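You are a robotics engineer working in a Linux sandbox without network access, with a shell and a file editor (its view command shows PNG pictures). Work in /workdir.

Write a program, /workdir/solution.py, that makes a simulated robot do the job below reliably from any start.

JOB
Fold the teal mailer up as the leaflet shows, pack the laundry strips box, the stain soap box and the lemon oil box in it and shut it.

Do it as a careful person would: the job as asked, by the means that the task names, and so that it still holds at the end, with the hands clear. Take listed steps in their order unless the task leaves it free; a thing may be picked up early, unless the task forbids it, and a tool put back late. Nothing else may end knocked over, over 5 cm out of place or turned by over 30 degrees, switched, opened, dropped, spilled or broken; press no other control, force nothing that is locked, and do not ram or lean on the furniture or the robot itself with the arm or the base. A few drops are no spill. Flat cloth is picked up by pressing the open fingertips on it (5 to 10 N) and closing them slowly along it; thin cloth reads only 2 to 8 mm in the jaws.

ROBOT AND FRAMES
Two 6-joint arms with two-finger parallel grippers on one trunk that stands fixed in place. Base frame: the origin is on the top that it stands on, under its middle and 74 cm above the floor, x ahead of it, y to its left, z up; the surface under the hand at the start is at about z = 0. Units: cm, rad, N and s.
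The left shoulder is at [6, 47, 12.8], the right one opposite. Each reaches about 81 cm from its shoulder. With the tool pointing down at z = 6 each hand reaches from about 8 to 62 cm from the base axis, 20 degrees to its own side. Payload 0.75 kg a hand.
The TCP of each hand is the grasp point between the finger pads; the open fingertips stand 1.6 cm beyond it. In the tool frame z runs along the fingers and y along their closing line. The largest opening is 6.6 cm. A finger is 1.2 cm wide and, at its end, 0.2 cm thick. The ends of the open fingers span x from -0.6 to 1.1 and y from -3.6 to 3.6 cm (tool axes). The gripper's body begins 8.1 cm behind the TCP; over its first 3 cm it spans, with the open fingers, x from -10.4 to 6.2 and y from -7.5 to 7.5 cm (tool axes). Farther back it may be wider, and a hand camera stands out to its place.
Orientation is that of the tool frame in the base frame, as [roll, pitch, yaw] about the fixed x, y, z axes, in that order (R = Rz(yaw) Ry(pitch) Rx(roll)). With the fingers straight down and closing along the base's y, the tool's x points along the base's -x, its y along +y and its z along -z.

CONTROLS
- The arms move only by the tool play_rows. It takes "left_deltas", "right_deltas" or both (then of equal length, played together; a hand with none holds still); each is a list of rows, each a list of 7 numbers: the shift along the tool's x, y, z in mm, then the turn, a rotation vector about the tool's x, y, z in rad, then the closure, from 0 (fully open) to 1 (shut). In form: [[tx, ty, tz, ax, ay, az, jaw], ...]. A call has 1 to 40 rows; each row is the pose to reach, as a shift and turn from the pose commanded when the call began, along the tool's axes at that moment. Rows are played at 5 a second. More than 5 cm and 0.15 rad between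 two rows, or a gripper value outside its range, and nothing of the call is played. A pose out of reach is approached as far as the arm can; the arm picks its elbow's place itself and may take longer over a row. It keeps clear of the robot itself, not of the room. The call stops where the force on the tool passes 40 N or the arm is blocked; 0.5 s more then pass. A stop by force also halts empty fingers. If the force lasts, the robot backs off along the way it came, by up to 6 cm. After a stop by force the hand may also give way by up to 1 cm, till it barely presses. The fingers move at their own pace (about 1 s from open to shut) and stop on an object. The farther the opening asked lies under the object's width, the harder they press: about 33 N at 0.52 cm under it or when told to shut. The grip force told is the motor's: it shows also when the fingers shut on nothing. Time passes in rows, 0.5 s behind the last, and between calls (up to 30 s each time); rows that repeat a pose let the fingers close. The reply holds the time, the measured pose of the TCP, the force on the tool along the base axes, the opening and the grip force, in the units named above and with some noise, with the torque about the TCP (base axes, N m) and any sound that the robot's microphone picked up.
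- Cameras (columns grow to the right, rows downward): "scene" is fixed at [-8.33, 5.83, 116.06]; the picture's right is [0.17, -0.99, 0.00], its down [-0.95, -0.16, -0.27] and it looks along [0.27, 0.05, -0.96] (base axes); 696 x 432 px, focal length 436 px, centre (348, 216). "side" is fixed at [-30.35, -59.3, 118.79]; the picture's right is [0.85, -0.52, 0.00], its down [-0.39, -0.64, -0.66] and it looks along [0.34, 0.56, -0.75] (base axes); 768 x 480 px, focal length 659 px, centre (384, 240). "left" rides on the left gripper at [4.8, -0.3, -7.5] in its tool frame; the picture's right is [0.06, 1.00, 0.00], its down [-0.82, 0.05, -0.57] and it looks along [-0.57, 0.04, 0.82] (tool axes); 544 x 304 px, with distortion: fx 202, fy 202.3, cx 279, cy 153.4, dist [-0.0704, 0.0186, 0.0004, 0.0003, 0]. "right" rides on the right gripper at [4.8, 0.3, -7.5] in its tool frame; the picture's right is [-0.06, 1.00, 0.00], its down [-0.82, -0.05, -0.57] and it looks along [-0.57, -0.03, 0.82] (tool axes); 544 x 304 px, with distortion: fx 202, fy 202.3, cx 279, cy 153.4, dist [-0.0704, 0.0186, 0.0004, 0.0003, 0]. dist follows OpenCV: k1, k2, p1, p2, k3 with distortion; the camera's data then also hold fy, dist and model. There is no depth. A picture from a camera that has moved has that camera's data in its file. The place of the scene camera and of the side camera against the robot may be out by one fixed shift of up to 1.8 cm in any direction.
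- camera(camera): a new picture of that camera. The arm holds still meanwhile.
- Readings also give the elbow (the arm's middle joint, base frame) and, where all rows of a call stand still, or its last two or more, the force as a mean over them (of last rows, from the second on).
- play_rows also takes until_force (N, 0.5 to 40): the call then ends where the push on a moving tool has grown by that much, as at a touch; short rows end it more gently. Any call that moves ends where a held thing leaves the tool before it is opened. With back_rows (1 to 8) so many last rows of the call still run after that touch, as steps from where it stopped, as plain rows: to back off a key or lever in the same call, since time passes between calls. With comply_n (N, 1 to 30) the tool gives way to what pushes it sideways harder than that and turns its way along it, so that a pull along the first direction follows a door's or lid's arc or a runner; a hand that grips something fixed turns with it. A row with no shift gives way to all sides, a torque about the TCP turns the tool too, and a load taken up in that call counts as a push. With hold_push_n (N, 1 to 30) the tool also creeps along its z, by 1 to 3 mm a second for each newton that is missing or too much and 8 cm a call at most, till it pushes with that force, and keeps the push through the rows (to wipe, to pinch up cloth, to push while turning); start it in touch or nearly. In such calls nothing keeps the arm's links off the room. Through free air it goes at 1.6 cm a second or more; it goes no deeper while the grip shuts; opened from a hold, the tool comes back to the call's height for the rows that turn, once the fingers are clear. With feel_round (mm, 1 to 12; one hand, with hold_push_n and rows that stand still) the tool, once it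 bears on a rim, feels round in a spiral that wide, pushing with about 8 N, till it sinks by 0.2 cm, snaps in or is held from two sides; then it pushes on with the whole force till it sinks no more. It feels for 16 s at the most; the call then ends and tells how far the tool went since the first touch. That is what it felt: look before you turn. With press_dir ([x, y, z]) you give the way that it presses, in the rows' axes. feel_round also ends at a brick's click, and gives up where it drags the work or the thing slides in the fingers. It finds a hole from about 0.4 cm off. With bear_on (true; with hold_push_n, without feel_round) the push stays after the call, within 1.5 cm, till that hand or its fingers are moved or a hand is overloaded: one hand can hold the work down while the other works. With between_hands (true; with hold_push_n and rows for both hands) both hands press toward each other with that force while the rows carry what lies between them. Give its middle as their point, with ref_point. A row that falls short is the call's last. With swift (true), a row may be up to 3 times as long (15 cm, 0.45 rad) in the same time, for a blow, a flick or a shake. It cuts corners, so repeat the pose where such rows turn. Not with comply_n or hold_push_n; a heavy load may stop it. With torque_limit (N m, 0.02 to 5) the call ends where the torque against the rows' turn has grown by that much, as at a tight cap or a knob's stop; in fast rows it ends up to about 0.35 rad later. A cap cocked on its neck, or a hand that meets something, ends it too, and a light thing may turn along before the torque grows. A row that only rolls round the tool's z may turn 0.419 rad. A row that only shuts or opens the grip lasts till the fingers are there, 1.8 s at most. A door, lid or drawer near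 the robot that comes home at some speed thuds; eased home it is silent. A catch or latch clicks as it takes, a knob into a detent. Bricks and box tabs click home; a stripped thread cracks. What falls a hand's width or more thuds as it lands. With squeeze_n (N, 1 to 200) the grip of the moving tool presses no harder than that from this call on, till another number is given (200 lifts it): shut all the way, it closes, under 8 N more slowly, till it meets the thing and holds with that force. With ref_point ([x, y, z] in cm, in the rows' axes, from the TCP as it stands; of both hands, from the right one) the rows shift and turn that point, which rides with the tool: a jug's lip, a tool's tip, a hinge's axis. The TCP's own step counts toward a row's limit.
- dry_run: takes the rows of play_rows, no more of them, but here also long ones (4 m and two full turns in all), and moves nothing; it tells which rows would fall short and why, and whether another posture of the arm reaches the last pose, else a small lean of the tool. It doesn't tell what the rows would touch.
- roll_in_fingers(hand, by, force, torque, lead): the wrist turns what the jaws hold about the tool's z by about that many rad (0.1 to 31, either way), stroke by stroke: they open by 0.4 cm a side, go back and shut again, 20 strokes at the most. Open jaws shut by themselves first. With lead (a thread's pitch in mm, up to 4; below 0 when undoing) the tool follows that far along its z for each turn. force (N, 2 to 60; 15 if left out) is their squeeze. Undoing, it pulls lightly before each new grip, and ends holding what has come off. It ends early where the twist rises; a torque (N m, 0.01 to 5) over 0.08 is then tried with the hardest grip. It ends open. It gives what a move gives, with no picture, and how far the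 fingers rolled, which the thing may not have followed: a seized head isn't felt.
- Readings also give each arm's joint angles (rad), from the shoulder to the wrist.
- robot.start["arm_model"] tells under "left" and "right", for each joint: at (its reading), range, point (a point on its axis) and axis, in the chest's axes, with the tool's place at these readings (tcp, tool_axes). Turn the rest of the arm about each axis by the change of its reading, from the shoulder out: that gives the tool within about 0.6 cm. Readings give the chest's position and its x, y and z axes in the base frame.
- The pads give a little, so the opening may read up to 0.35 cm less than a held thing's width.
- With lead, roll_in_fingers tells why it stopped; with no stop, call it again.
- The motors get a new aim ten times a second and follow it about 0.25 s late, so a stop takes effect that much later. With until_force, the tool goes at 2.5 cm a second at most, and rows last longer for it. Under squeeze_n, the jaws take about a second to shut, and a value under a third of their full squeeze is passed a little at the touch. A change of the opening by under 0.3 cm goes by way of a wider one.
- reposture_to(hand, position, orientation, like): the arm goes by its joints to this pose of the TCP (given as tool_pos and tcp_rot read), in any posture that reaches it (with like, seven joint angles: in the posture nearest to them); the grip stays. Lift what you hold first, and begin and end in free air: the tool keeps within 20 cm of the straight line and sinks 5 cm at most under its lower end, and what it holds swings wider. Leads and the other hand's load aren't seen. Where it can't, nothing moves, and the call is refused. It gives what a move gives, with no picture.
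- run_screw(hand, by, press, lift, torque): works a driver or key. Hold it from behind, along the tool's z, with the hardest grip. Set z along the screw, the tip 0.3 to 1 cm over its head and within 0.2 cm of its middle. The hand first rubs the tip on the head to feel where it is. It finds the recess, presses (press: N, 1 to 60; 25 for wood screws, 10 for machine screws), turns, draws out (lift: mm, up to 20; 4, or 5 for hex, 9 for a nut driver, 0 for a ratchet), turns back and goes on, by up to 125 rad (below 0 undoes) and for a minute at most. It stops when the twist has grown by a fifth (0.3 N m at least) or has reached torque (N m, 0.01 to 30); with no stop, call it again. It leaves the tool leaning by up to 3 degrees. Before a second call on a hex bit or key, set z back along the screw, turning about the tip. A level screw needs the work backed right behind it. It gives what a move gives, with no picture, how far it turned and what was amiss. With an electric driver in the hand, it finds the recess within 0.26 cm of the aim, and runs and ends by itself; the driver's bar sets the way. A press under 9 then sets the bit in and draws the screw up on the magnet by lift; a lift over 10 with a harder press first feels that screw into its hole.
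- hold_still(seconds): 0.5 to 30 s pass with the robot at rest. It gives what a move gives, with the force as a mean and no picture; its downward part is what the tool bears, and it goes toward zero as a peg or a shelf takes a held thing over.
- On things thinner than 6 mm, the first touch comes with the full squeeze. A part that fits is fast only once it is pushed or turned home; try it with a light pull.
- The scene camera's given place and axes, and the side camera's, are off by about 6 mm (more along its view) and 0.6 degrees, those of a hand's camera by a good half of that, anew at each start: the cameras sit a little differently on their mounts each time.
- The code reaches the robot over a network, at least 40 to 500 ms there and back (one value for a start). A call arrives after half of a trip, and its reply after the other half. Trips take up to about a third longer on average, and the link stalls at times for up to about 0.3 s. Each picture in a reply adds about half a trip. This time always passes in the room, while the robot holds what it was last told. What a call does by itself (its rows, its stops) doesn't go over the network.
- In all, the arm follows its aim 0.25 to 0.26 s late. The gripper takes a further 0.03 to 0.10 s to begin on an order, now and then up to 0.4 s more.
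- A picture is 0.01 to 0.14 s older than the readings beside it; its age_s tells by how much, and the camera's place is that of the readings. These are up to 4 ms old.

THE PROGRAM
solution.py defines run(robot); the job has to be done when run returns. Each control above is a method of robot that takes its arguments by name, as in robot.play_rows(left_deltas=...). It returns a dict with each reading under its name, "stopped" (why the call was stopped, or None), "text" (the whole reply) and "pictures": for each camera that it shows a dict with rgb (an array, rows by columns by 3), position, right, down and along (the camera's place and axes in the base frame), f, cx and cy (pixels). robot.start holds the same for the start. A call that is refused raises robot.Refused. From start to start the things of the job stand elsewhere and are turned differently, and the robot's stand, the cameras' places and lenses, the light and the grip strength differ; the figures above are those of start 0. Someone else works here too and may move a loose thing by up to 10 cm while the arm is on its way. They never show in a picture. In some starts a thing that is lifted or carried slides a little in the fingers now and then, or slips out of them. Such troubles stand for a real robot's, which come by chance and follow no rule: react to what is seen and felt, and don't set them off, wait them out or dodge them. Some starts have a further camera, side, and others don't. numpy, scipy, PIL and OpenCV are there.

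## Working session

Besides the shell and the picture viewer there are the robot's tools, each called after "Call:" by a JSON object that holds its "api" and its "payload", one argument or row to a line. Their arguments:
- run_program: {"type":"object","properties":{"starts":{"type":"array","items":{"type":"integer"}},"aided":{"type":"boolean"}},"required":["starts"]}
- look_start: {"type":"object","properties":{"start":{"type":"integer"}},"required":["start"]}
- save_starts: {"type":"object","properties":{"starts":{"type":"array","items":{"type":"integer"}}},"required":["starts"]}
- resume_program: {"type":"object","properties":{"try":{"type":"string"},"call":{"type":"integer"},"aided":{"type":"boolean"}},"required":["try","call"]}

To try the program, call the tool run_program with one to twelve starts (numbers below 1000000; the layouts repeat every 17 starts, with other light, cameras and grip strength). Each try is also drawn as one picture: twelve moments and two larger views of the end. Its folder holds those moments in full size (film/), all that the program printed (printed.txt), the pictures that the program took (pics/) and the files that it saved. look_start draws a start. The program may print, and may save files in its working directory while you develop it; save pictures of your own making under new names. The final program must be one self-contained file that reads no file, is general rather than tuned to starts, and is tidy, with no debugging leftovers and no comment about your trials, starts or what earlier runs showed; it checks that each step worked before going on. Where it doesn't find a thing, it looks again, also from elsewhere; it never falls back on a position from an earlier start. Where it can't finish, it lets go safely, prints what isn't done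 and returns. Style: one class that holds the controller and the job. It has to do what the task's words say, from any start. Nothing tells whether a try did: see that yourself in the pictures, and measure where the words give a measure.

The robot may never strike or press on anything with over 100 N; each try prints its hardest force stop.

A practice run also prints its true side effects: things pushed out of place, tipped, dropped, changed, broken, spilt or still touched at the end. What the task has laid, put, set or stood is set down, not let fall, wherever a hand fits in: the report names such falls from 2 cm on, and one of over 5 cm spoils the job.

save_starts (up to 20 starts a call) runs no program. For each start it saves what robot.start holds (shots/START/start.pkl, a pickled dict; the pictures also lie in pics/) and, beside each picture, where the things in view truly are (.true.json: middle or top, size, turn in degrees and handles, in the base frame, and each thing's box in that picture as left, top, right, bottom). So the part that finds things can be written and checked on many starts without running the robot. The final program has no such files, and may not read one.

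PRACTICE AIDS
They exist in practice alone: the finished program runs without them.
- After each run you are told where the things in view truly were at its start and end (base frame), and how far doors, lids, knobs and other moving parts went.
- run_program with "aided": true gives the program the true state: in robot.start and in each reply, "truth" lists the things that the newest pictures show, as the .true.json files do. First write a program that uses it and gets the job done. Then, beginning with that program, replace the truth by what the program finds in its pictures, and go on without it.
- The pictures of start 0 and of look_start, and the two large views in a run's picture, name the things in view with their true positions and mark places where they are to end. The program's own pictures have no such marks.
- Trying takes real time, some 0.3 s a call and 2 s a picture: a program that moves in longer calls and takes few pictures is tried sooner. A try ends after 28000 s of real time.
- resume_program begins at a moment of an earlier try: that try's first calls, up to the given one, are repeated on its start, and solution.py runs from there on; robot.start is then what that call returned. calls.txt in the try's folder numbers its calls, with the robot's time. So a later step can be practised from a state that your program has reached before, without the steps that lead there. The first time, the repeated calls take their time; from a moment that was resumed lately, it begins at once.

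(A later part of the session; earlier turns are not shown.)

```bash
cd /workdir; cat src/a_base.py src/b_arms.py
```

```text
"""Folds the teal mailer as its leaflet shows, packs the three boxes in it and shuts it.

Lengths are in cm and angles in degrees. The mailer's own frame starts at the middle of its base,
with u to its right, v toward the lid and z up; its place on the table is (x, y, yaw). A pose is
(point between the fingertips, tool rotation, jaw opening), and a path is a list of poses.
"""
import re
from collections import namedtuple
from functools import partial
from itertools import product

import cv2
import numpy as np
from scipy import ndimage
from scipy.spatial import cKDTree
from scipy.spatial.distance import cdist
from scipy.spatial.transform import Rotation

U, V, UP = np.eye(3)


# ---------------------------------------------------------------------------------------- geometry

def vec(*values):
    return np.array(values, float)


def sin(angle):
    return np.sin(np.radians(angle))


def cos(angle):
    return np.cos(np.radians(angle))


def atan2(y, x):
    return np.degrees(np.arctan2(y, x))


def wrap(angle):
    return (angle + 180) % 360 - 180


def length(vectors):
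    return np.linalg.norm(vectors, axis=-1)


def unit(vectors):
    return vectors / (length(vectors)[..., None] + 1e-12)


def dot(first, second):
    return (first * second).sum(-1)


def apply(rotation, vectors):
    return (rotation @ vectors[..., None])[..., 0]


def turn(axis, angle):
    """Rotation matrices about a unit axis, for one angle or an array of them."""
    skew, angle = np.cross(np.eye(3), axis), np.asarray(angle, float)[..., None, None]
    return np.eye(3) + sin(angle) * skew + (1 - cos(angle)) * (skew @ skew)


def slope(azimuth, elevation):
    """Unit vector toward the given azimuth and elevation."""
    return vec(cos(azimuth) * cos(elevation), sin(azimuth) * cos(elevation), sin(elevation))


def tool(fingers, x):
    """Tool rotation with z along `fingers` and the camera's side as near to `x` as can be."""
    z = unit(fingers)
    x = unit(x - z * (x @ z))
    return np.column_stack([x, np.cross(z, x), z])


def moved(pose, by=(0, 0, 0), back=0, opening=None):
    """The pose shifted, drawn back along the fingers, or with another opening."""
    return pose[0] + by - pose[1][:, 2] * back, pose[1], pose[2] if opening is None else opening


def swung(pose, pivot, axis, angle):
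    rotation = turn(axis, angle)
    return pivot + rotation @ (pose[0] - pivot), rotation @ pose[1], pose[2]


def dense(path, step=2.0, step_turn=5.0):
    """Points, rotations and openings along a path, at most the given steps apart."""
    rows = [path[0]]
    for (p0, r0, w0), (p1, r1, w1) in zip(path, path[1:]):
        change = Rotation.from_matrix(r0.T @ r1).as_rotvec(degrees=True)
        count = max(1, int(np.ceil(max(length(p1 - p0) / step, length(change) / step_turn) - 1e-6)))
        rows += [(p0 + (p1 - p0) * t, r0 @ turn(unit(change), length(change) * t), w0 + (w1 - w0) * t)
                 for t in np.arange(1, count + 1) / count]
    return tuple(np.array(column, float) for column in zip(*rows))


def placed(points, place):
    """Points (n, 3) of the mailer's frame in the base frame, for one place or an array of them."""
    return points @ np.swapaxes(turn(UP, place[..., 2]), -1, -2) + (place * (1, 1, 0))[..., None, :]


# ---------------------------------------------------------------------------------------- the arms

HANDS = ('left', 'right')
OTHER = {'left': 'right', 'right': 'left'}
SHOULDER = {'left': vec(6, 47, 12.8), 'right': vec(6, -47, 12.8)}
JOINT_SIGN = {'left': vec(-1, 1, 1, -1, 1, -1), 'right': np.ones(6)}
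UPPER_ARM, FOREARM, WRIST_TO_TIP, TCP_TO_TIP, ELBOW_OFFSET = 30.585, 30.0, 21.6, 1.6, 11.23
JOINT_LOW = vec(-172, -100, 30, -171, -102, -171)
JOINT_HIGH = vec(172, 67, 158, 171, 123, 171)
WIDE = 6.6
CAMERA_AT = vec(4.8, 0, -9.1)
SIGHT = vec(-sin(20), 0, cos(20))

# How far a joint stays behind its command, in degrees: by friction, and per N m of weight or push.
FRICTION = vec(.14, .11, .13, .2, .29, .17)
FRICTION_PER_WEIGHT = vec(0, .10, .11, .2, 0, .3)
SAG_PER_WEIGHT = vec(0, .15, .14, .57, .48, .72)
GIVE_PER_PUSH = vec(.19, .19, .19, .57, .57, .72)

# Spheres (x, y, z from the fingertips, radius) round one finger and round the rest of the hand.
FINGER = vec((0, .1, -.4, .5), (0, .5, -1.8, .8), (0, .7, -3.3, 1.1), (0, 1, -5, 1.4), (0, 1.2, -7, 1.7))
BODY = vec((-9, 0, -13.4, 3), (-5, 0, -14.1, 1.8), (5.4, 0, -9.8, 1.2), (-1, 0, -13.1, 3.3),
           (-1, 0, -17.6, 3.3), (0, 0, -21.6, 3.6),
           *((x, y, -10.2, 1.4) for x in (-.8, 1.8) for y in (-6.6, -4.6, -2.6, 2.6, 4.6, 6.6)))
HAND_RADII = np.r_[np.repeat(FINGER[:, 3], 2), BODY[:, 3]]
ARM_RADII = np.r_[HAND_RADII, np.full(5, 3.8)]

# Spread of the errors that are measured anew at each start: for each arm its joint offsets and its
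# camera's shift and turn, then the shift and turn of the scene camera.
ERROR_SPREAD = np.r_[np.tile((1.5, 1, 1, 2, 2.5, 2, .3, .3, .6, .4, .4, .4), 2), 1.2, 1.2, 1.5, .7, .7, .7]
ERRORS_OF = {'left': slice(0, 12), 'right': slice(12, 24), 'scene': slice(24, 30)}


def forward(hand, joints):
    """Fingertip point, tool rotation, and a point on and the direction of each joint's axis."""
    q = np.moveaxis(joints, -1, 0)
    plane = turn(UP, q[0])
    fore = plane @ turn(V, q[1] + q[2])
    roll = fore @ turn(UP, q[3])
    rotation = roll @ turn(V, q[4]) @ turn(UP, q[5])
    elbow = SHOULDER[hand] + UPPER_ARM * (plane @ turn(V, q[1] + ELBOW_OFFSET))[..., 2]
    wrist = elbow + FOREARM * fore[..., 2]
    shoulder = np.broadcast_to(SHOULDER[hand], elbow.shape)
    pivots = np.stack([shoulder, shoulder, elbow, wrist, wrist, wrist], -2)
    axes = np.stack([plane[..., 2], plane[..., 1], plane[..., 1], fore[..., 2], roll[..., 1],
                     rotation[..., 2]], -2)
    return wrist + WRIST_TO_TIP * rotation[..., 2], rotation, pivots, axes


def inverse(hand, points, rotations):
    """Joint angles (2, ..., n, 6) along paths of n poses for both wrist postures, and their slack.

    The slack is the distance in degrees from the nearest joint limit or awkward posture.
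    """
    wrist = points - WRIST_TO_TIP * rotations[..., 2] - SHOULDER[hand]
    radius = length(wrist[..., :2])
    stretch = (dot(wrist, wrist) - UPPER_ARM ** 2 - FOREARM ** 2) / (2 * UPPER_ARM * FOREARM)
    bend = np.degrees(np.arccos(np.clip(stretch, -1, 1)))
    lean = atan2(radius, wrist[..., 2]) - atan2(FOREARM * sin(bend), UPPER_ARM + FOREARM * cos(bend))
    heading = atan2(wrist[..., 1], wrist[..., 0])
    rest = turn(V, -lean - bend) @ turn(UP, -heading) @ rotations
    pitch = np.degrees(np.arccos(np.clip(rest[..., 2, 2], -1, 1)))
    joints = np.stack([heading, lean - ELBOW_OFFSET, bend + ELBOW_OFFSET,
                       atan2(rest[..., 1, 2], rest[..., 0, 2]), pitch,
                       atan2(rest[..., 2, 1], -rest[..., 2, 0])], -1)
    flipped = wrap(joints * (1, 1, 1, 1, -1, 1) + (0, 0, 0, 180, 0, 180))
    joints = np.unwrap(np.stack([joints, flipped]), period=360, axis=-2)
    slack = np.minimum(joints - JOINT_LOW, JOINT_HIGH - joints).min(-1)
    awkward = np.minimum(np.minimum(pitch - 14, 2 * (radius - 17)), 200 * (1 - stretch))
    return joints, np.minimum(slack, awkward)


def hand_spheres(points, rotations, openings):
    """Centres of the spheres of HAND_RADII, from the fingertips back."""
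    mirror = np.tile(vec((1, 1, 1), (1, -1, 1)), (len(FINGER), 1))
    half = np.asarray(openings, float)[..., None, None] / 2
    fingers = (np.repeat(FINGER[:, :3], 2, axis=0) + half * V) * mirror
    back = np.swapaxes(rotations, -1, -2)
    return points[..., None, :] + np.concatenate([fingers @ back, BODY[:, :3] @ back], -2)


def arm_spheres(hand, joints, opening):
    """Centres of the spheres of ARM_RADII: the hand's, then the forearm's."""
    tip, rotation, pivots, _ = forward(hand, joints)
    elbow, wrist = pivots[..., 2:3, :], pivots[..., 3:4, :]
    forearm = wrist + (elbow - wrist) * np.linspace(.2, 1, 5)[:, None]
    return np.concatenate([hand_spheres(tip, rotation, opening), forearm], -2)


def gap_between(first, second, radii):
    """Least gap between two stacks of sphere centres that have the same radii."""
    gaps = cdist(first.reshape(-1, 3), second.reshape(-1, 3)).reshape(-1, len(radii), second.size // 3)
    return (gaps - radii[:, None] - np.resize(radii, second.size // 3)).min()


# -------------------------------------------------------------------------------------- the mailer

MID = 0.15                       # half the card's thickness
HALF_U, HALF_V = 10.33, 6.4      # half the base
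WALL, WALL_TOP, INNER_WALL, FRONT_WALL = 7.09, 0.67, 6.7, 6.9
LID_HINGE, TUCK_HINGE, WING_HINGE, EAR_HINGE = 13.5, 25.97, 9.2, 10.0
SIDES = (1, -1)                  # right, left
FINISHED = {'outer': 90., 'top': 82.5, 'inner': 97., 'front ear': 90., 'back ear': 90.}    # a latched side


def blank_panels():
    """Each panel of the flat blank: its parent, a point on its hinge, the hinge's axis, its outline."""
    def both(half):
        return half + [(-u, v) for u, v in half[::-1]]

    def mirrored(outline, across, along=1):
        return [(across * u, along * v) for u, v in outline][::across * along]

    ear = [(10, 6.75), (15.4, 6.75), (15.75, 7.1), (15.75, 11.7), (13.45, 12.95), (10, 13.2)]
    wing = [(9.2, 13.9), (10.6, 14.35), (11.45, 14.8), (12.7, 15.8), (13.8, 17.1), (14.7, 18.4),
            (15.2, 19.2), (15.2, 23.2), (9.2, 25.3)]
    panels = {
        'base': (None, (0, 0), U, both([(10.33, -6.4), (10.33, 6.4)])),
        'front': ('base', (0, -HALF_V), -U,
                  both([(.01, -12.3), (.7, -12.6), (1, -13.3), (10, -13.3), (10, -6.4)])),
        'back': ('base', (0, HALF_V), U, both([(10, 6.4), (10, 13.5)])),
        'lid': ('back', (0, LID_HINGE), U, both([(9.2, 13.5), (9.2, 25.97)])),
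        'tuck': ('lid', (0, TUCK_HINGE), U,
                 both([(8.65, 25.97), (8.65, 30.4), (8.4, 31.4), (7.7, 32.1), (6.65, 32.4)])),
    }
    for side in SIDES:
        for name, parent, hinge, outline in (
                ('outer', 'base', 10.33, [(10.33, -6.45), (17.42, -6.45), (17.42, 6.45), (10.33, 6.45)]),
                ('top', ('outer', side), 17.42, [(17.42, -6.1), (18.09, -6.1), (18.09, 6.1), (17.42, 6.1)]),
                ('inner', ('top', side), 18.09, [(18.09, -6.05), (24.8, -5.75), (24.8, 5.75), (18.09, 6.05)]),
                ('front ear', 'front', EAR_HINGE, mirrored(ear, 1, -1)),
                ('back ear', 'back', EAR_HINGE, ear),
                ('wing', 'lid', WING_HINGE, wing)):
            panels[name, side] = (parent, (side * hinge, 0), -side * V, mirrored(outline, side))
    return {name: (parent, vec(*pivot, MID), axis, np.c_[outline, np.full(len(outline), MID)])
            for name, (parent, pivot, axis, outline) in panels.items()}


PANELS = blank_panels()
NAMES = list(PANELS)
HINGES = NAMES[1:]
PANEL_MAP = np.full((700, 700), -1, np.int32)
for _number, _panel in enumerate(PANELS.values()):
    cv2.fillPoly(PANEL_MAP, [np.int32((_panel[3][:, :2] + 35) * 160 - 8)], _number, shift=4)


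def panel_at(points):
    """Number of the panel that covers each point of the flat blank, or -1."""
    cells = np.clip((points[..., :2] + 35) * 10, 0, 699).astype(int)
    return PANEL_MAP[cells[..., 1], cells[..., 0]]


def blank_samples():
    """Points along all edges with their outward normals and panels, and points all over the faces."""
    edges = []
    for number, (_, _, _, outline) in enumerate(PANELS.values()):
        for start, end in zip(outline, np.roll(outline, -1, axis=0)):
            count = max(1, int(length(end - start) / .8))
            normal = np.cross(unit(end - start), UP)
            edges += [(start + (end - start) * (k + .5) / count, normal, number) for k in range(count)]
    faces = vec(*product(np.arange(-24.5, 25, 1.4), np.arange(-12.7, 33, 1.4), [MID]))
    return *(np.array(column) for column in zip(*edges)), faces[panel_at(faces) >= 0]


EDGE, EDGE_NORMAL, EDGE_PANEL, FACE = blank_samples()
EDGE_IS_CUT = panel_at(EDGE + .17 * EDGE_NORMAL) < 0
FACE_PANEL = panel_at(FACE)
CARD, CARD_PANEL = np.r_[EDGE, FACE], np.r_[EDGE_PANEL, FACE_PANEL]


def panel_frames(angles):
    """Rotation and shift of each panel from the flat blank to the mailer with these hinge angles."""
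    frames = {'base': (np.eye(3), np.zeros(3))}
    for name in HINGES:
        parent, pivot, axis, _ = PANELS[name]
        (rotation, shift), fold = frames[parent], turn(axis, angles[name])
        frames[name] = rotation @ fold, shift + rotation @ (pivot - fold @ pivot)
    return tuple(np.array(column) for column in zip(*frames.values()))


def folded(frames, points, panels):
    return apply(frames[0][panels], points) + frames[1][panels]


def card_distance(frames, eye, points):
    """How far from the eye the ray to each point first meets the card; infinite where it doesn't."""
    rotations, shifts = frames
    eyes = apply(np.swapaxes(rotations, 1, 2), eye - shifts)[:, None]
    rays = unit(points - eye) @ rotations
    distance = (MID - eyes[..., 2]) / (rays[..., 2] + 1e-9)
    met = panel_at(eyes + rays * distance[..., None]) == np.arange(len(NAMES))[:, None]
    return np.where(met & (distance > 0), distance, np.inf).min(0)


# A wall is worked in the upright plane across its hinge, in (inward, up) coordinates.

def along(angle):
    """Direction of a wall that is raised by this angle."""
    return vec(-cos(angle), sin(angle))


def outside(angle):
    """Normal of the outer face of a wall that is raised by this angle."""
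    return vec(-sin(angle), -cos(angle))


def on_wall(angle, radius, offset=0.):
    return vec(0, MID) + radius * along(angle) + offset * outside(angle)


def on_inner_wall(outer, top, rolled, radius):
    """Point on the inner side wall, which is `rolled` against the outer one by way of the wall top."""
    return on_wall(outer, WALL) + WALL_TOP * along(outer + top) + radius * along(outer + rolled)


def section(origin, inward, flip):
    """Maker of poses in the plane across a hinge; `flip` tells which way the camera faces."""
    axis = np.cross(UP, inward)

    def pose(point, elevation, opening=0., finger=0, slant=0):
        """`point` lies between the fingers, or at the tip of the outer (1) or inner (-1) one."""
        point = point - finger * outside(elevation) * opening / 2
        rotation = turn(axis, elevation - 90) @ tool(axis * sin(slant) - UP * cos(slant), flip * axis)
        return origin + inward * point[0] + UP * point[1], rotation, opening
    return pose


# ------------------------------------------------------------------------ the boxes and the room

# A box's size, how high it is gripped, where it goes across the mailer and how it leans as it is set down.
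Box = namedtuple('Box', 'size grip u lean')
BOXES = {'laundry strips': Box(vec(10, 5.4, 1.6), .5, 5.2, 14),
         'stain soap': Box(vec(7.8, 4.8, 1.7), .5, -5.5, -14),
         'lemon oil': Box(vec(8.2, 3.6, 1.7), .8, 0, 0)}
BOX_V = 0.5
BOARD_TOP = 0.9

CELL, ROOM_CORNER, ROOM_CELLS = 1.25, vec(-65, -80, 0), (116, 129, 44)
ROOM_POINTS = ROOM_CORNER + CELL * np.stack(np.indices(ROOM_CELLS), -1)
MAST_LEAN = vec(.36, 0)                                 # the scene camera's mast slants backward
FEET = vec((0, 0, 5.5), (6, 47, 10), (6, -47, 10))      # x, y and radius of what the robot stands on

# One way for a hand to do its part of a step, in the mailer's frame.
Way = namedtuple('Way', 'hand stages poses spheres margin dislike')


class MailerJob:
    """Controller and job.

    A step that is interrupted or doesn't take is let go of, looked at and tried again
    (InterruptedError); one that can't be done ends the job (RuntimeError).
    """

    def __init__(self, robot):
        self.robot, self.reading = robot, robot.start
        self.snags = InterruptedError, robot.Refused
        self.random = np.random.default_rng(0)
        self.errors = np.zeros(len(ERROR_SPREAD))
        self.certainty = np.diag(ERROR_SPREAD ** -2.)
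        self.aim = {hand: self.joints(hand) for hand in HANDS}
        self.opening = {hand: self.width(hand) for hand in HANDS}
        self.last_way = {hand: np.zeros(6) for hand in HANDS}
        self.sent = {}               # TCP pose last commanded
        self.watching = {}           # place of the mailer that a parked hand looks at
        self.engaged = []            # hands that are at or in the work
        self.clicked = False
        self.place = np.zeros(3)
        self.angle = dict.fromkeys(HINGES, 0.)
        self.known = {'lid': 0.}     # hinge angles that need no measuring
        self.latched = []            # sides whose wall is finished
        self.boxes = {}              # name: x, y, yaw, height of the top
        self.packed = {}             # name: u, v, yaw in the mailer
        self.survey_views = []
        self.scene_eye = None
        self.room = None             # distance from everything else on the table
        self.ahead = 1               # whether the table lies ahead of the robot or behind it
        self.hand_at = None          # the hand on each side of the mailer

    # ------------------------------------------------------------------------------- moving an arm

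    def call(self, control, **arguments):
        self.reading = getattr(self.robot, control)(**arguments)
        self.clicked |= 'click' in str(self.reading.get('heard'))
        short = any('out of reach' in key for key in self.reading)
        return self.reading.get('stopped') or ('a pose was out of reach' if short else None)

    def width(self, hand):
        return self.reading[hand + '_grip_width']

    def offsets(self, hand):
        return self.errors[ERRORS_OF[hand]][:6]

    def joints(self, hand):
        """The arm's true joint angles."""
        read = np.degrees(np.delete(self.reading[hand + '_joint angles'], 2))
        return read * JOINT_SIGN[hand] + self.offsets(hand)

    def pose(self, hand):
        """The pose that the hand was last sent to."""
        return *forward(hand, self.aim[hand])[:2], self.opening[hand]

    def command(self, hand, joints, push=0):
        """TCP poses to send so that the soft arm truly passes these joint angles, pushing down."""
        tip, rotation, pivots, axes = forward(hand, joints)

        def torque(point, force):
            return dot(axes, np.cross(point[:, None] - pivots, -UP)) * force / 100

        weight = (torque(pivots[:, 1:3].mean(1), 7.8) * (1, 1, 0, 0, 0, 0)
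                  + torque(pivots[:, 2:4].mean(1), 6.9) * (1, 1, 1, 0, 0, 0)
                  + torque(tip + rotation @ vec(-.8, 0, -13.6), 8.8))
        ways = []
        for row in joints:
            self.last_way[hand] = np.clip(self.last_way[hand] + (row - self.aim[hand]) / .17, -1, 1)
            self.aim[hand] = row
            ways.append(self.last_way[hand])
        tip, rotation, _, _ = forward(hand, (
            joints - self.offsets(hand) - SAG_PER_WEIGHT * weight + GIVE_PER_PUSH * torque(tip, push)
            + ways * (FRICTION + FRICTION_PER_WEIGHT * abs(weight))))
        return tip - TCP_TO_TIP * rotation[..., 2], rotation

    def reposture(self, hand, joints, splits=2):
        """Moves straight in joint space, in halves where the robot won't do it at once."""
        start = self.aim[hand]
        (point,), (rotation,) = self.command(hand, joints[None])
        try:
            stopped = self.call('reposture_to', hand=hand, position=point.tolist(),
                                orientation=Rotation.from_matrix(rotation).as_euler('xyz').tolist(),
                                like=np.insert(np.radians(joints * JOINT_SIGN[hand]), 2, 0).tolist())
        except self.robot.Refused:
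            self.aim[hand] = start
            if not splits:
                raise
            half = (start + joints) / 2
            half[4] = np.copysign(max(abs(half[4]), 18), half[4])
            self.reposture(hand, half, splits - 1)
            self.reposture(hand, joints, splits - 1)
            return
        self.sent[hand] = point, rotation
        if stopped:
            self.aim[hand] = self.joints(hand)
            raise InterruptedError(stopped)

    def follow(self, hand, path, push=0, step=1.5, fragile=False):
        """Runs a path of the base frame, pressing down with `push` newtons where it touches.

        Card that slips from the fingers is no reason to stop, unless the load is `fragile`.
        """
        self.watching.pop(hand, None)
        points, rotations, openings = (part[1:] for part in dense([self.pose(hand)] + path, step, 4.5))
        joints = min(inverse(hand, points, rotations)[0], key=lambda way: length(way[0] - self.aim[hand]))
        commands = zip(*self.command(hand, joints, push), np.c_[openings, np.arange(len(joints))])
        commands = dense([(*self.sent[hand], vec(self.opening[hand], 0)), *commands], 4.5, 8)
        for first in range(1, len(commands[0]), 40):
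            (origin, axes), (shifts, turns, jaws) = self.sent[hand], (part[first:first + 40] for part in commands)
            deltas = np.c_[(shifts - origin) @ axes * 10, Rotation.from_matrix(axes.T @ turns).as_rotvec(),
                           np.clip(1 - jaws[:, 0] / WIDE, 0, 1)]
            stopped = self.call('play_rows', **{hand + '_deltas': deltas.tolist()})
            self.sent[hand], self.opening[hand] = (shifts[-1], turns[-1]), jaws[-1, 0]
            if stopped:
                row = re.search(r'row (\d+)', stopped)
                self.opening[hand], reached = jaws[min(int(row.group(1)), len(jaws)) - 1 if row else -1]
                if fragile or 'left the tool' not in stopped or OTHER[hand] + ' hand' in stopped:
                    raise InterruptedError(stopped)
                self.reposture(hand, self.joints(hand))
                self.follow(hand, list(zip(points, rotations, openings))[int(reached):], push, step)
                return

    def work(self, hand, path, **manner):
        """Runs a path of the mailer's frame."""
        self.follow(hand, self.on_table(path), **manner)

    def on_table(self, path, place=None):
        place = self.place if place is None else place
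        return [(placed(point[None], place)[0], turn(UP, place[2]) @ rotation, opening)
                for point, rotation, opening in path]

    def unplaced(self, points):
        """Points of the base frame in the mailer's frame."""
        return (points - self.place * (1, 1, 0)) @ turn(UP, self.place[2])

    def jaws(self, hand, opening, squeeze=200):
        row = [0.] * 6 + [float(np.clip(1 - opening / WIDE, 0, 1))]
        stopped = self.call('play_rows', **{hand + '_deltas': [row, row]}, squeeze_n=squeeze)
        self.opening[hand] = min(opening, WIDE)
        if stopped and 'left the tool' not in stopped:
            raise InterruptedError(stopped)
        if stopped:
            self.reposture(hand, self.aim[hand])

    def withdraw(self, hand, distance=8):
        """Stops pressing, lets go of whatever is in the jaws and draws the fingers out."""
        if self.width(hand) > self.opening[hand] + .1:
            self.follow(hand, [self.pose(hand)])
            self.jaws(hand, self.width(hand) + 3)
        pose = moved(self.pose(hand), .5 * UP)
        self.follow(hand, [pose, moved(pose, back=distance)], step=2.5)
        self.engaged.remove(hand)

    def let_go(self):
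        """After a mishap: takes the hands out from wherever they have got to."""
        for hand in self.engaged[::-1]:
            for _ in range(3):
                try:
                    self.reposture(hand, self.joints(hand))
                    self.withdraw(hand)
                    break
                except self.snags as snag:
                    print(f'The {hand} hand met something on its way out: {snag}')
        self.engaged = []
        self.watching = {}

    # ------------------------------------------------------------------------- keeping out of harm

    def card(self, angles=None, without=()):
        """Points all over the mailer in its own frame, optionally with other hinge angles."""
        points = folded(panel_frames({**self.angle, **(angles or {})}), CARD, CARD_PANEL)
        return points[~np.isin(CARD_PANEL, [NAMES.index(name) for name in without])]

    def room_at(self, points):
        cells = np.clip(np.rint((points - ROOM_CORNER) / CELL).astype(int), 0, np.subtract(ROOM_CELLS, 1))
        return self.room[cells[..., 0], cells[..., 1], cells[..., 2]]

    def clearance(self, hand, opening, coming=()):
        """Function that tells how far the arm at given joint angles stays from all it could hit.

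        `coming` holds the other arm's spheres at poses that it is about to take.
        """
        card = cKDTree(placed(self.card(), self.place))
        other = np.concatenate([arm_spheres(OTHER[hand], self.aim[OTHER[hand]], self.opening[OTHER[hand]]),
                                *coming[::len(coming) // 14 + 1]])

        def gap(joints):
            centres = arm_spheres(hand, joints, opening)
            apart = (cdist(centres.reshape(-1, 3), other) - np.resize(ARM_RADII, len(other))).min(-1)
            apart = apart.reshape(centres.shape[:-1]) - 1
            room = self.room_at(centres)
            room[..., -3:] = np.inf                      # the elbow is always over the arm's own foot
            nearest = np.minimum.reduce([card.query(centres)[0] - .3, apart, room, centres[..., 2] - 1])
            return (nearest - ARM_RADII).min(-1)
        return gap

    def free_way(self, hand, goal, opening, margin, straight):
        """Postures by which the arm gets to the goal through free air, and by how much it lacks the margin."""
        start, gap = self.aim[hand], self.clearance(hand, opening)

        def safety(way):
            joints = np.concatenate([np.linspace(a, b, int(abs(b - a).max() / 5) + 8)
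                                     for a, b in zip(way, way[1:])])
            gaps, travel = gap(joints), np.r_[0, np.cumsum(length(np.diff(forward(hand, joints)[0], axis=0)))]
            from_ends = np.minimum(gaps[0] + .25 * travel, gaps[-1] + .25 * (travel[-1] - travel)) - .4
            return (gaps - np.minimum(from_ends, margin)).min()

        def detour(point, spread):
            via = point + spread * (self.random.normal(0, (12, 10, 12, 12, 12, 20)) - (0, 14, 0, 0, 0, 0))
            via[4] = np.copysign(max(abs(via[4]), 18), via[4])
            return np.clip(via, JOINT_LOW + 5, JOINT_HIGH - 5)

        best = safety([start, goal]) if straight else -np.inf, [start, goal]
        for spread in np.linspace(.4, 2, 150):
            if best[0] >= 0:
                break
            shares = ([.5], [.15], [.85], [0, 1], [.1, .5, .9])[self.random.integers(5)]
            way = [start, *(detour(start + (goal - start) * share, spread) for share in shares), goal]
            if inverse(hand, *forward(hand, np.array(way[1:-1]))[:2])[1].max(0).min() > -5:
                best = max(best, (safety(way), way), key=lambda option: option[0])
        return best[1][1:], -best[0]

    def transit(self, hand, goal, opening=None, margin=2.5):
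        """Takes the arm to the given joint angles, by another way if the robot refuses one."""
        opening = self.opening[hand] if opening is None else opening
        self.watching.pop(hand, None)
        for refusals in range(4):
            widest = max(opening, self.opening[hand], self.width(hand))
            try:
                for joints in self.free_way(hand, goal, widest, margin, not refusals)[0]:
                    self.reposture(hand, joints)
                break
            except self.robot.Refused:
                if refusals == 3:
                    raise
        if abs(opening - self.opening[hand]) > .05:
            self.jaws(hand, opening)

    def posture(self, hand, path):
        """Joint angles along a path of the base frame, in the better wrist posture, and their slack."""
        joints, slack = inverse(hand, *dense(path)[:2])
        slack = slack.min(-1)
        better = np.argmax(np.minimum(slack, 15) - .005 * length(joints[:, 0] - self.aim[hand]))
        return joints[better], slack[better]

    def approach(self, hand, path):
        """Brings the hand to the first pose of a path, in a posture from which it can run it all."""
        self.transit(hand, self.posture(hand, path)[0][0], path[0][2])
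```

```bash
cd /workdir; cat src/d_plan.py
```

```text
    # --------------------------------------------------------- choosing where and how to do a step

    def way(self, side, stages, card, dislike=0., first=8):
        """One way to do a step with the hand on that side, rated by its gap from `card` and the table.

        Its first stage is the pose at which the hand waits. Spheres before `first` may touch the card.
        """
        poses = dense(sum(stages, []), 3, 12)
        spheres = hand_spheres(*poses)
        gaps = np.minimum(card.query(spheres)[0], spheres[..., 2] + .6) - HAND_RADII
        return Way(self.hand_at[side], stages, poses, spheres, .7 + gaps[:, first:].min() / 2, dislike)

    def reach(self, way, places):
        """How comfortably a way can be run with the mailer at each of these places: 1 is ample."""
        points, rotations, _ = way.poses
        slack = inverse(way.hand, placed(points, places), turn(UP, places[:, 2])[:, None] @ rotations)[1]
        comfort = np.minimum(slack.min(-1).max(0) / 12, way.margin)
        good = comfort > -.5
        room = self.room_at(placed(way.spheres.reshape(-1, 3), places[good]))
        comfort[good] = np.minimum(comfort[good], .3 + (room - np.resize(HAND_RADII, room.shape[1])).min(-1) / 4)
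        return comfort

    def swept(self, way, place, back=0):
        """Centres of the arm's spheres all along a way, or along its way out if drawn `back`."""
        path = self.on_table([moved(pose, back=back) for pose in sum(way.stages, [])], place)
        return arm_spheres(way.hand, self.posture(way.hand, path)[0], dense(path)[2])[::2]

    def make_room(self, way):
        """Parks the other hand clear of a way."""
        self.park(OTHER[way.hand], np.concatenate([self.swept(way, self.place, back) for back in (0, 8)]))

    def plan(self, works, holds, shape, reluctance, missed=()):
        """The best place for the mailer (None for where it is), working way and holding way.

        The flat blank can only be dragged, not turned, and has to lie where it can be gripped later.
        `missed` holds places to which it could not be slid.
        """
        flat = self.angle['front'] < 12
        yaws = [self.place[2]] if flat else -90 * self.ahead + np.arange(-45, 46, 15)
        places = vec(self.place, *product(6 + self.ahead * np.arange(10, 42, 2.5), np.arange(-35, 36, 2.5), yaws))
        free = self.room_at(placed(np.unique(np.rint(shape / CELL), axis=0) * CELL, places)).min(-1)
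        keep = np.r_[True, free[1:] > min(0, free.max() - 2)]
        places, free = places[keep], free[keep]
        cost = np.r_[0, reluctance + .01 * length(wrap(places[1:] - self.place) * (1, 1, .2))]
        for place in missed:
            cost[1:] += length(wrap(places[1:] - place) * (1, 1, .7)) < 10
        limit = np.minimum(1, .5 + free / 5)
        if flat:
            limit = np.minimum(limit, .1 + np.max([self.reach(way, places) for way in self.grips(20)], axis=0))
        comfort = np.minimum([self.reach(way, places) for way in works], limit)[:, None]
        cost = cost + vec(*(way.dislike for way in works))[:, None, None]
        if holds:
            apart = [[gap_between(work.spheres, hold.spheres, HAND_RADII) / 2 if work.hand != hold.hand else -9
                      for hold in holds] for work in works]
            comfort = np.minimum(np.minimum(comfort, [self.reach(way, places) for way in holds]),
                                 np.array(apart)[..., None])
            cost = cost + vec(*(way.dislike for way in holds))[:, None]
        best, card = (-np.inf,), cKDTree(shape)
        for rank in np.argsort((cost - comfort).ravel())[:200]:
            work, hold, place = choice = np.unravel_index(rank, comfort.shape)
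            if comfort[choice] - cost[choice] < best[0] + .03:
                break
            ways = [works[work]] + holds[hold:hold + 1]
            arms = [self.swept(way, places[place]) for way in ways]
            forearms = (np.concatenate(arms)[:, -5:] - places[place] * (1, 1, 0)) @ turn(UP, places[place, 2])
            exact = min(comfort[choice], (card.query(forearms)[0].min() - ARM_RADII[-1]) / 2,
                        gap_between(*arms, ARM_RADII) / 2 if holds else 1)
            best = max(best, (exact - cost[choice], exact, place, ways), key=lambda option: option[0])
        _, exact, place, ways = best
        if exact < -.3:
            raise RuntimeError('the hands have no room for it')
        return places[place] if place else None, ways, exact

    def arrange(self, make):
        """Slides the mailer to where a step can be done. `make` gives the ways and the card's shape."""
        missed = []
        for slides in range(8):
            station, ways, _ = self.plan(*make(), .3 + .1 * slides, missed)
            if station is None:
                return ways
            before = self.place
            self.slide(station)
            if length(wrap(self.place - before) * (1, 1, .35)) < min(3, length(wrap(self.place - station) * (1, 1, .35))):
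                missed.append(station)
        raise InterruptedError('the mailer does not stay where it is put')

    def set_up(self, make, push=8):
        """Readies the mailer and both hands for a step and takes hold, if with a push; gives the chosen ways."""
        work, *holds = ways = self.arrange(make)
        for way in ways:
            self.make_room(way)
        for way in ways[::-1]:
            self.approach(way.hand, self.on_table(sum(way.stages, [])))
        self.glance()
        for hold in holds if push else ():
            self.take_hold(hold, push)
        self.engaged.append(work.hand)
        return ways

    def take_hold(self, way, push):
        """Runs the second stage, pinches if the third is a pinch, and runs the third bearing down."""
        _, reach, bear = way.stages[:3]
        self.engaged.append(way.hand)
        self.work(way.hand, reach, step=2)
        if bear[0][2] < reach[-1][2]:
            self.pinch(way.hand)
            self.work(way.hand, bear, push=push, step=.5)
        else:
            self.bear_down(way.hand, bear, push)

    def bear_down(self, hand, path, push):
        """Sets the fingertips down, then presses; tells how far above the path's end they met the card."""
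        self.work(hand, path + [moved(path[-1], -.15 * UP)], step=.3)
        self.work(hand, path[-1:], push=push / 2)
        rise = UP * np.clip(forward(hand, self.joints(hand))[0] - self.on_table(path)[-1][0], -.6, .6)
        self.work(hand, [moved(path[-1], rise)], push=push)
        return rise

    def pinch(self, hand):
        self.jaws(hand, 0)
        if self.width(hand) < .08:
            raise InterruptedError('the fingers closed on nothing')

    # -------------------------------------------------------------------- ways to hold the mailer

    def presses(self, spots, shape, leans=(0, 15, 30, 45)):
        """Ways to press on flat card with the shut fingertips; `spots` holds (side, u, v)."""
        ways, card = [], cKDTree(shape[shape[:, 2] > 1.2])
        for (side, u, v), lean, roll in product(spots, leans, range(0, 360, 45)):
            for azimuth in (-50, 0, 50) if lean else (0,):
                touch = vec(u, v, 2 * MID), tool(-slope(90 - side * (90 + azimuth), 90 - lean), slope(roll, 0)), 0.
                ways.append(self.way(side, [[moved(touch, UP, back=10)], [moved(touch, UP)], [touch]], card,
                                     lean / 400, 2))
        return sorted(ways, key=lambda way: way.dislike - min(way.margin, 1))[:120]

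    def pinches(self, side, pose, card, onward=(), dislike=0., last=()):
        """The way to pinch card at this pose and go on from there, with a last stage for later."""
        stages = [[moved(pose, back=8, opening=3.5)], [moved(pose, opening=3.5)], [pose, *onward], list(last)]
        return self.way(side, stages, card, dislike, 4)

    @staticmethod
    def scoop(at, front):
        """Stages that get the fingers round the front wall, even a low one, and the angle it then has."""
        entry = max(front, 46)
        edge = on_wall(front, FRONT_WALL) - np.interp(front, (30, 46), (.4, 0)) * outside(entry)
        depth = min(2.8, (edge[1] - 1.55) / sin(entry))
        return [[at(edge + 6 * along(entry) + (0, 2), entry, 3.2)],
                [at(edge + 1.5 * along(entry), entry, 3.2), at(edge - depth * along(entry), entry, 3.2),
                 at(on_wall(entry, 4.1), entry, np.interp(front, (30, 46), (1, 3.2)))]], entry

    def front_holds(self, sides, across, front, lowered=92, slants=(20, 0, 35)):
        """Ways to pinch the front wall; a raised one is held at `lowered` and left upright at the end."""
        card, ways = cKDTree(self.card(without=['front', *product(['front ear'], SIDES)])), []
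        for side, flip, slant in product(sides, SIDES, slants):
            at = partial(section(vec(side * across, -HALF_V, 0), V, flip), slant=side * slant)
            stages, entry = self.scoop(at, front)
            first, held, last = (at(on_wall(angle, 4.1), angle)
                                 for angle in ((entry, lowered, 92) if entry > 70 else [entry] * 3))
            ways.append(self.way(side, stages + [[first, held], [last]], card, abs(slant - 20) / 400, 4))
        return ways

    def wall_holds(self, sides, coming=({},)):
        """Ways to pinch a finished side wall from above, clear of the card at the `coming` hinge angles."""
        ways = []
        for side, flip, (v, slant) in product(sides, SIDES, ((-1.3, 25), (.5, 45), (-2, 10))):
            card = cKDTree(np.concatenate([self.card(angles, product(FINISHED, [side])) for angles in coming]))
            pose = section(vec(side * 9.95, v, 0), -side * U, flip)
            ways.append(self.pinches(side, pose(vec(0, 4.2), 90, slant=-side * slant), card))
        return ways

    def grips(self, front):
        """Ways to take the mailer firmly, so that it can be slid and turned."""
        if self.latched:
            return self.wall_holds(self.latched)
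        return [way for across in (2.5, -2.5, 6, -5)
                for way in self.front_holds(SIDES, across, front, slants=(20, 0, 35, -28))]

    def ear_holds(self, side):
        """Ways to pinch a back ear and stand the back wall upright with it."""
        card, ways = cKDTree(self.card(without=[('back ear', side)])), []
        for lean, flip in product((45, 30), SIDES):
            flat = (vec(side * 10.1, HALF_V + 4.2, MID + 3.4), tool(-slope(90, lean), -flip * UP), 0.)
            grip, *onward = (swung(flat, PANELS['back'][1], U, angle)
                             for angle in (*np.linspace(self.angle['back'], 82, 5), 92))
            ways.append(self.pinches(side, grip, card, onward[:-1], (45 - lean) / 150 + (flip < 0) / 10, onward[-1:]))
        return ways

    # ------------------------------------------------------------------------- sliding the mailer

    def route(self, goal, turning):
        """Places from the present one to the goal, along which the card keeps off everything else."""
        outline = self.card()[:len(EDGE)][EDGE_IS_CUT]

        def rated(stops):
            places = np.concatenate([np.linspace(a, b, int(length((b - a) * (1, 1, .35)) / 1.2) + 2)[1:]
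                                     for a, b in zip(stops, stops[1:])])
            points = placed(outline, places)
            by_robot = (length(points[..., None, :2] - FEET[:, :2]) < FEET[:, 2] + 5).any(-1)
            crowding = np.maximum(3.2 - self.room_at(points), 0) ** 2 * np.where(by_robot, .2, 3)
            return crowding.max(-1).sum() + length(np.diff(stops, axis=0) * (1, 1, .35)).sum(), stops, places

        best = rated(np.linspace(self.place, self.place + wrap(goal - self.place) * (1, 1, turning), 4))
        for spread in np.geomspace(1.5, .15, 250):
            shares = np.r_[0, self.random.uniform(0, 1, 2), 0]
            change = np.outer(shares, spread * self.random.normal(0, (6, 6, 16 * turning)))
            best = min(best, rated(best[1] + change), key=lambda option: option[0])
        return np.r_[[self.place], best[2]]

    def farthest(self, ways, route):
        """The way of holding that gets farthest along a route, and that part of the route."""
        def rated(way):
            ends = [self.on_table([way.stages[0][0], way.stages[2][0]], place) for place in route]
            points, rotations = (np.array([[pose[part] for pose in end] for end in ends]) for part in (0, 1))
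            slack = inverse(way.hand, points.swapaxes(0, 1), rotations.swapaxes(0, 1))[1].min(1)
            comfort = np.minimum(np.minimum.accumulate(slack, -1).max(0) / 12, self.reach(way, route))
            comfort = np.minimum.accumulate(np.minimum(comfort, 1))
            worth = np.where(comfort > .1, np.linspace(0, 2, len(route)), -9) + comfort - way.dislike
            return worth.max(), way, route[:np.argmax(worth) + 1]

        return max(map(rated, ways), key=lambda option: option[0])[1:]

    def slide(self, goal):
        """Slides the mailer toward the goal, as far as one hold of it allows, and looks where it is."""
        route, push = [], 0
        if self.angle['front'] > 12:
            way, route = self.farthest(self.grips(self.angle['front']), self.route(goal, True))
        if len(route) < 2 and not self.latched:
            spots = [(side, u, v) for side in SIDES for u, v in ((0, 2), (6 * side, 2), (-6 * side, 2), (0, 19))]
            spots = [spot for spot in spots if spot[2] < HALF_V or self.angle['back'] < 5]
            (way, route), push = self.farthest(self.presses(spots, self.card(), (0, 15)), self.route(goal, False)), 9
        if len(route) < 2:
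            raise RuntimeError('neither hand can slide the mailer')
        path = self.on_table(sum(way.stages, []))
        path += [self.on_table(way.stages[2][-1:], place)[0] for place in route[1:]]
        joints = self.posture(way.hand, path + [moved(path[-1], back=8)])[0]
        self.park(OTHER[way.hand], arm_spheres(way.hand, joints, WIDE))
        self.approach(way.hand, path)
        self.glance()
        self.take_hold(way, push)
        point, rotation, opening = self.pose(way.hand)
        grip = [(self.unplaced(point), turn(UP, -self.place[2]) @ rotation, opening)]
        route = route + np.linspace(self.place - route[0], np.zeros(3), len(route))
        path = [self.on_table(grip, place)[0] for place in route]
        try:
            self.follow(way.hand, path + [moved(path[-1], .08 * push * unit(path[-1][0] - path[-2][0]))], push)
        finally:
            point, rotation = forward(way.hand, self.joints(way.hand))[:2]
            misses = [length(pose[0] - point) + 5 * abs(pose[1] - rotation).max() for pose in path]
            self.place = route[np.argmin(misses)]
        self.follow(way.hand, [moved(self.pose(way.hand), (point - self.pose(way.hand)[0]) * (1, 1, 0))], push / 2)
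        self.withdraw(way.hand)
        self.look()
```

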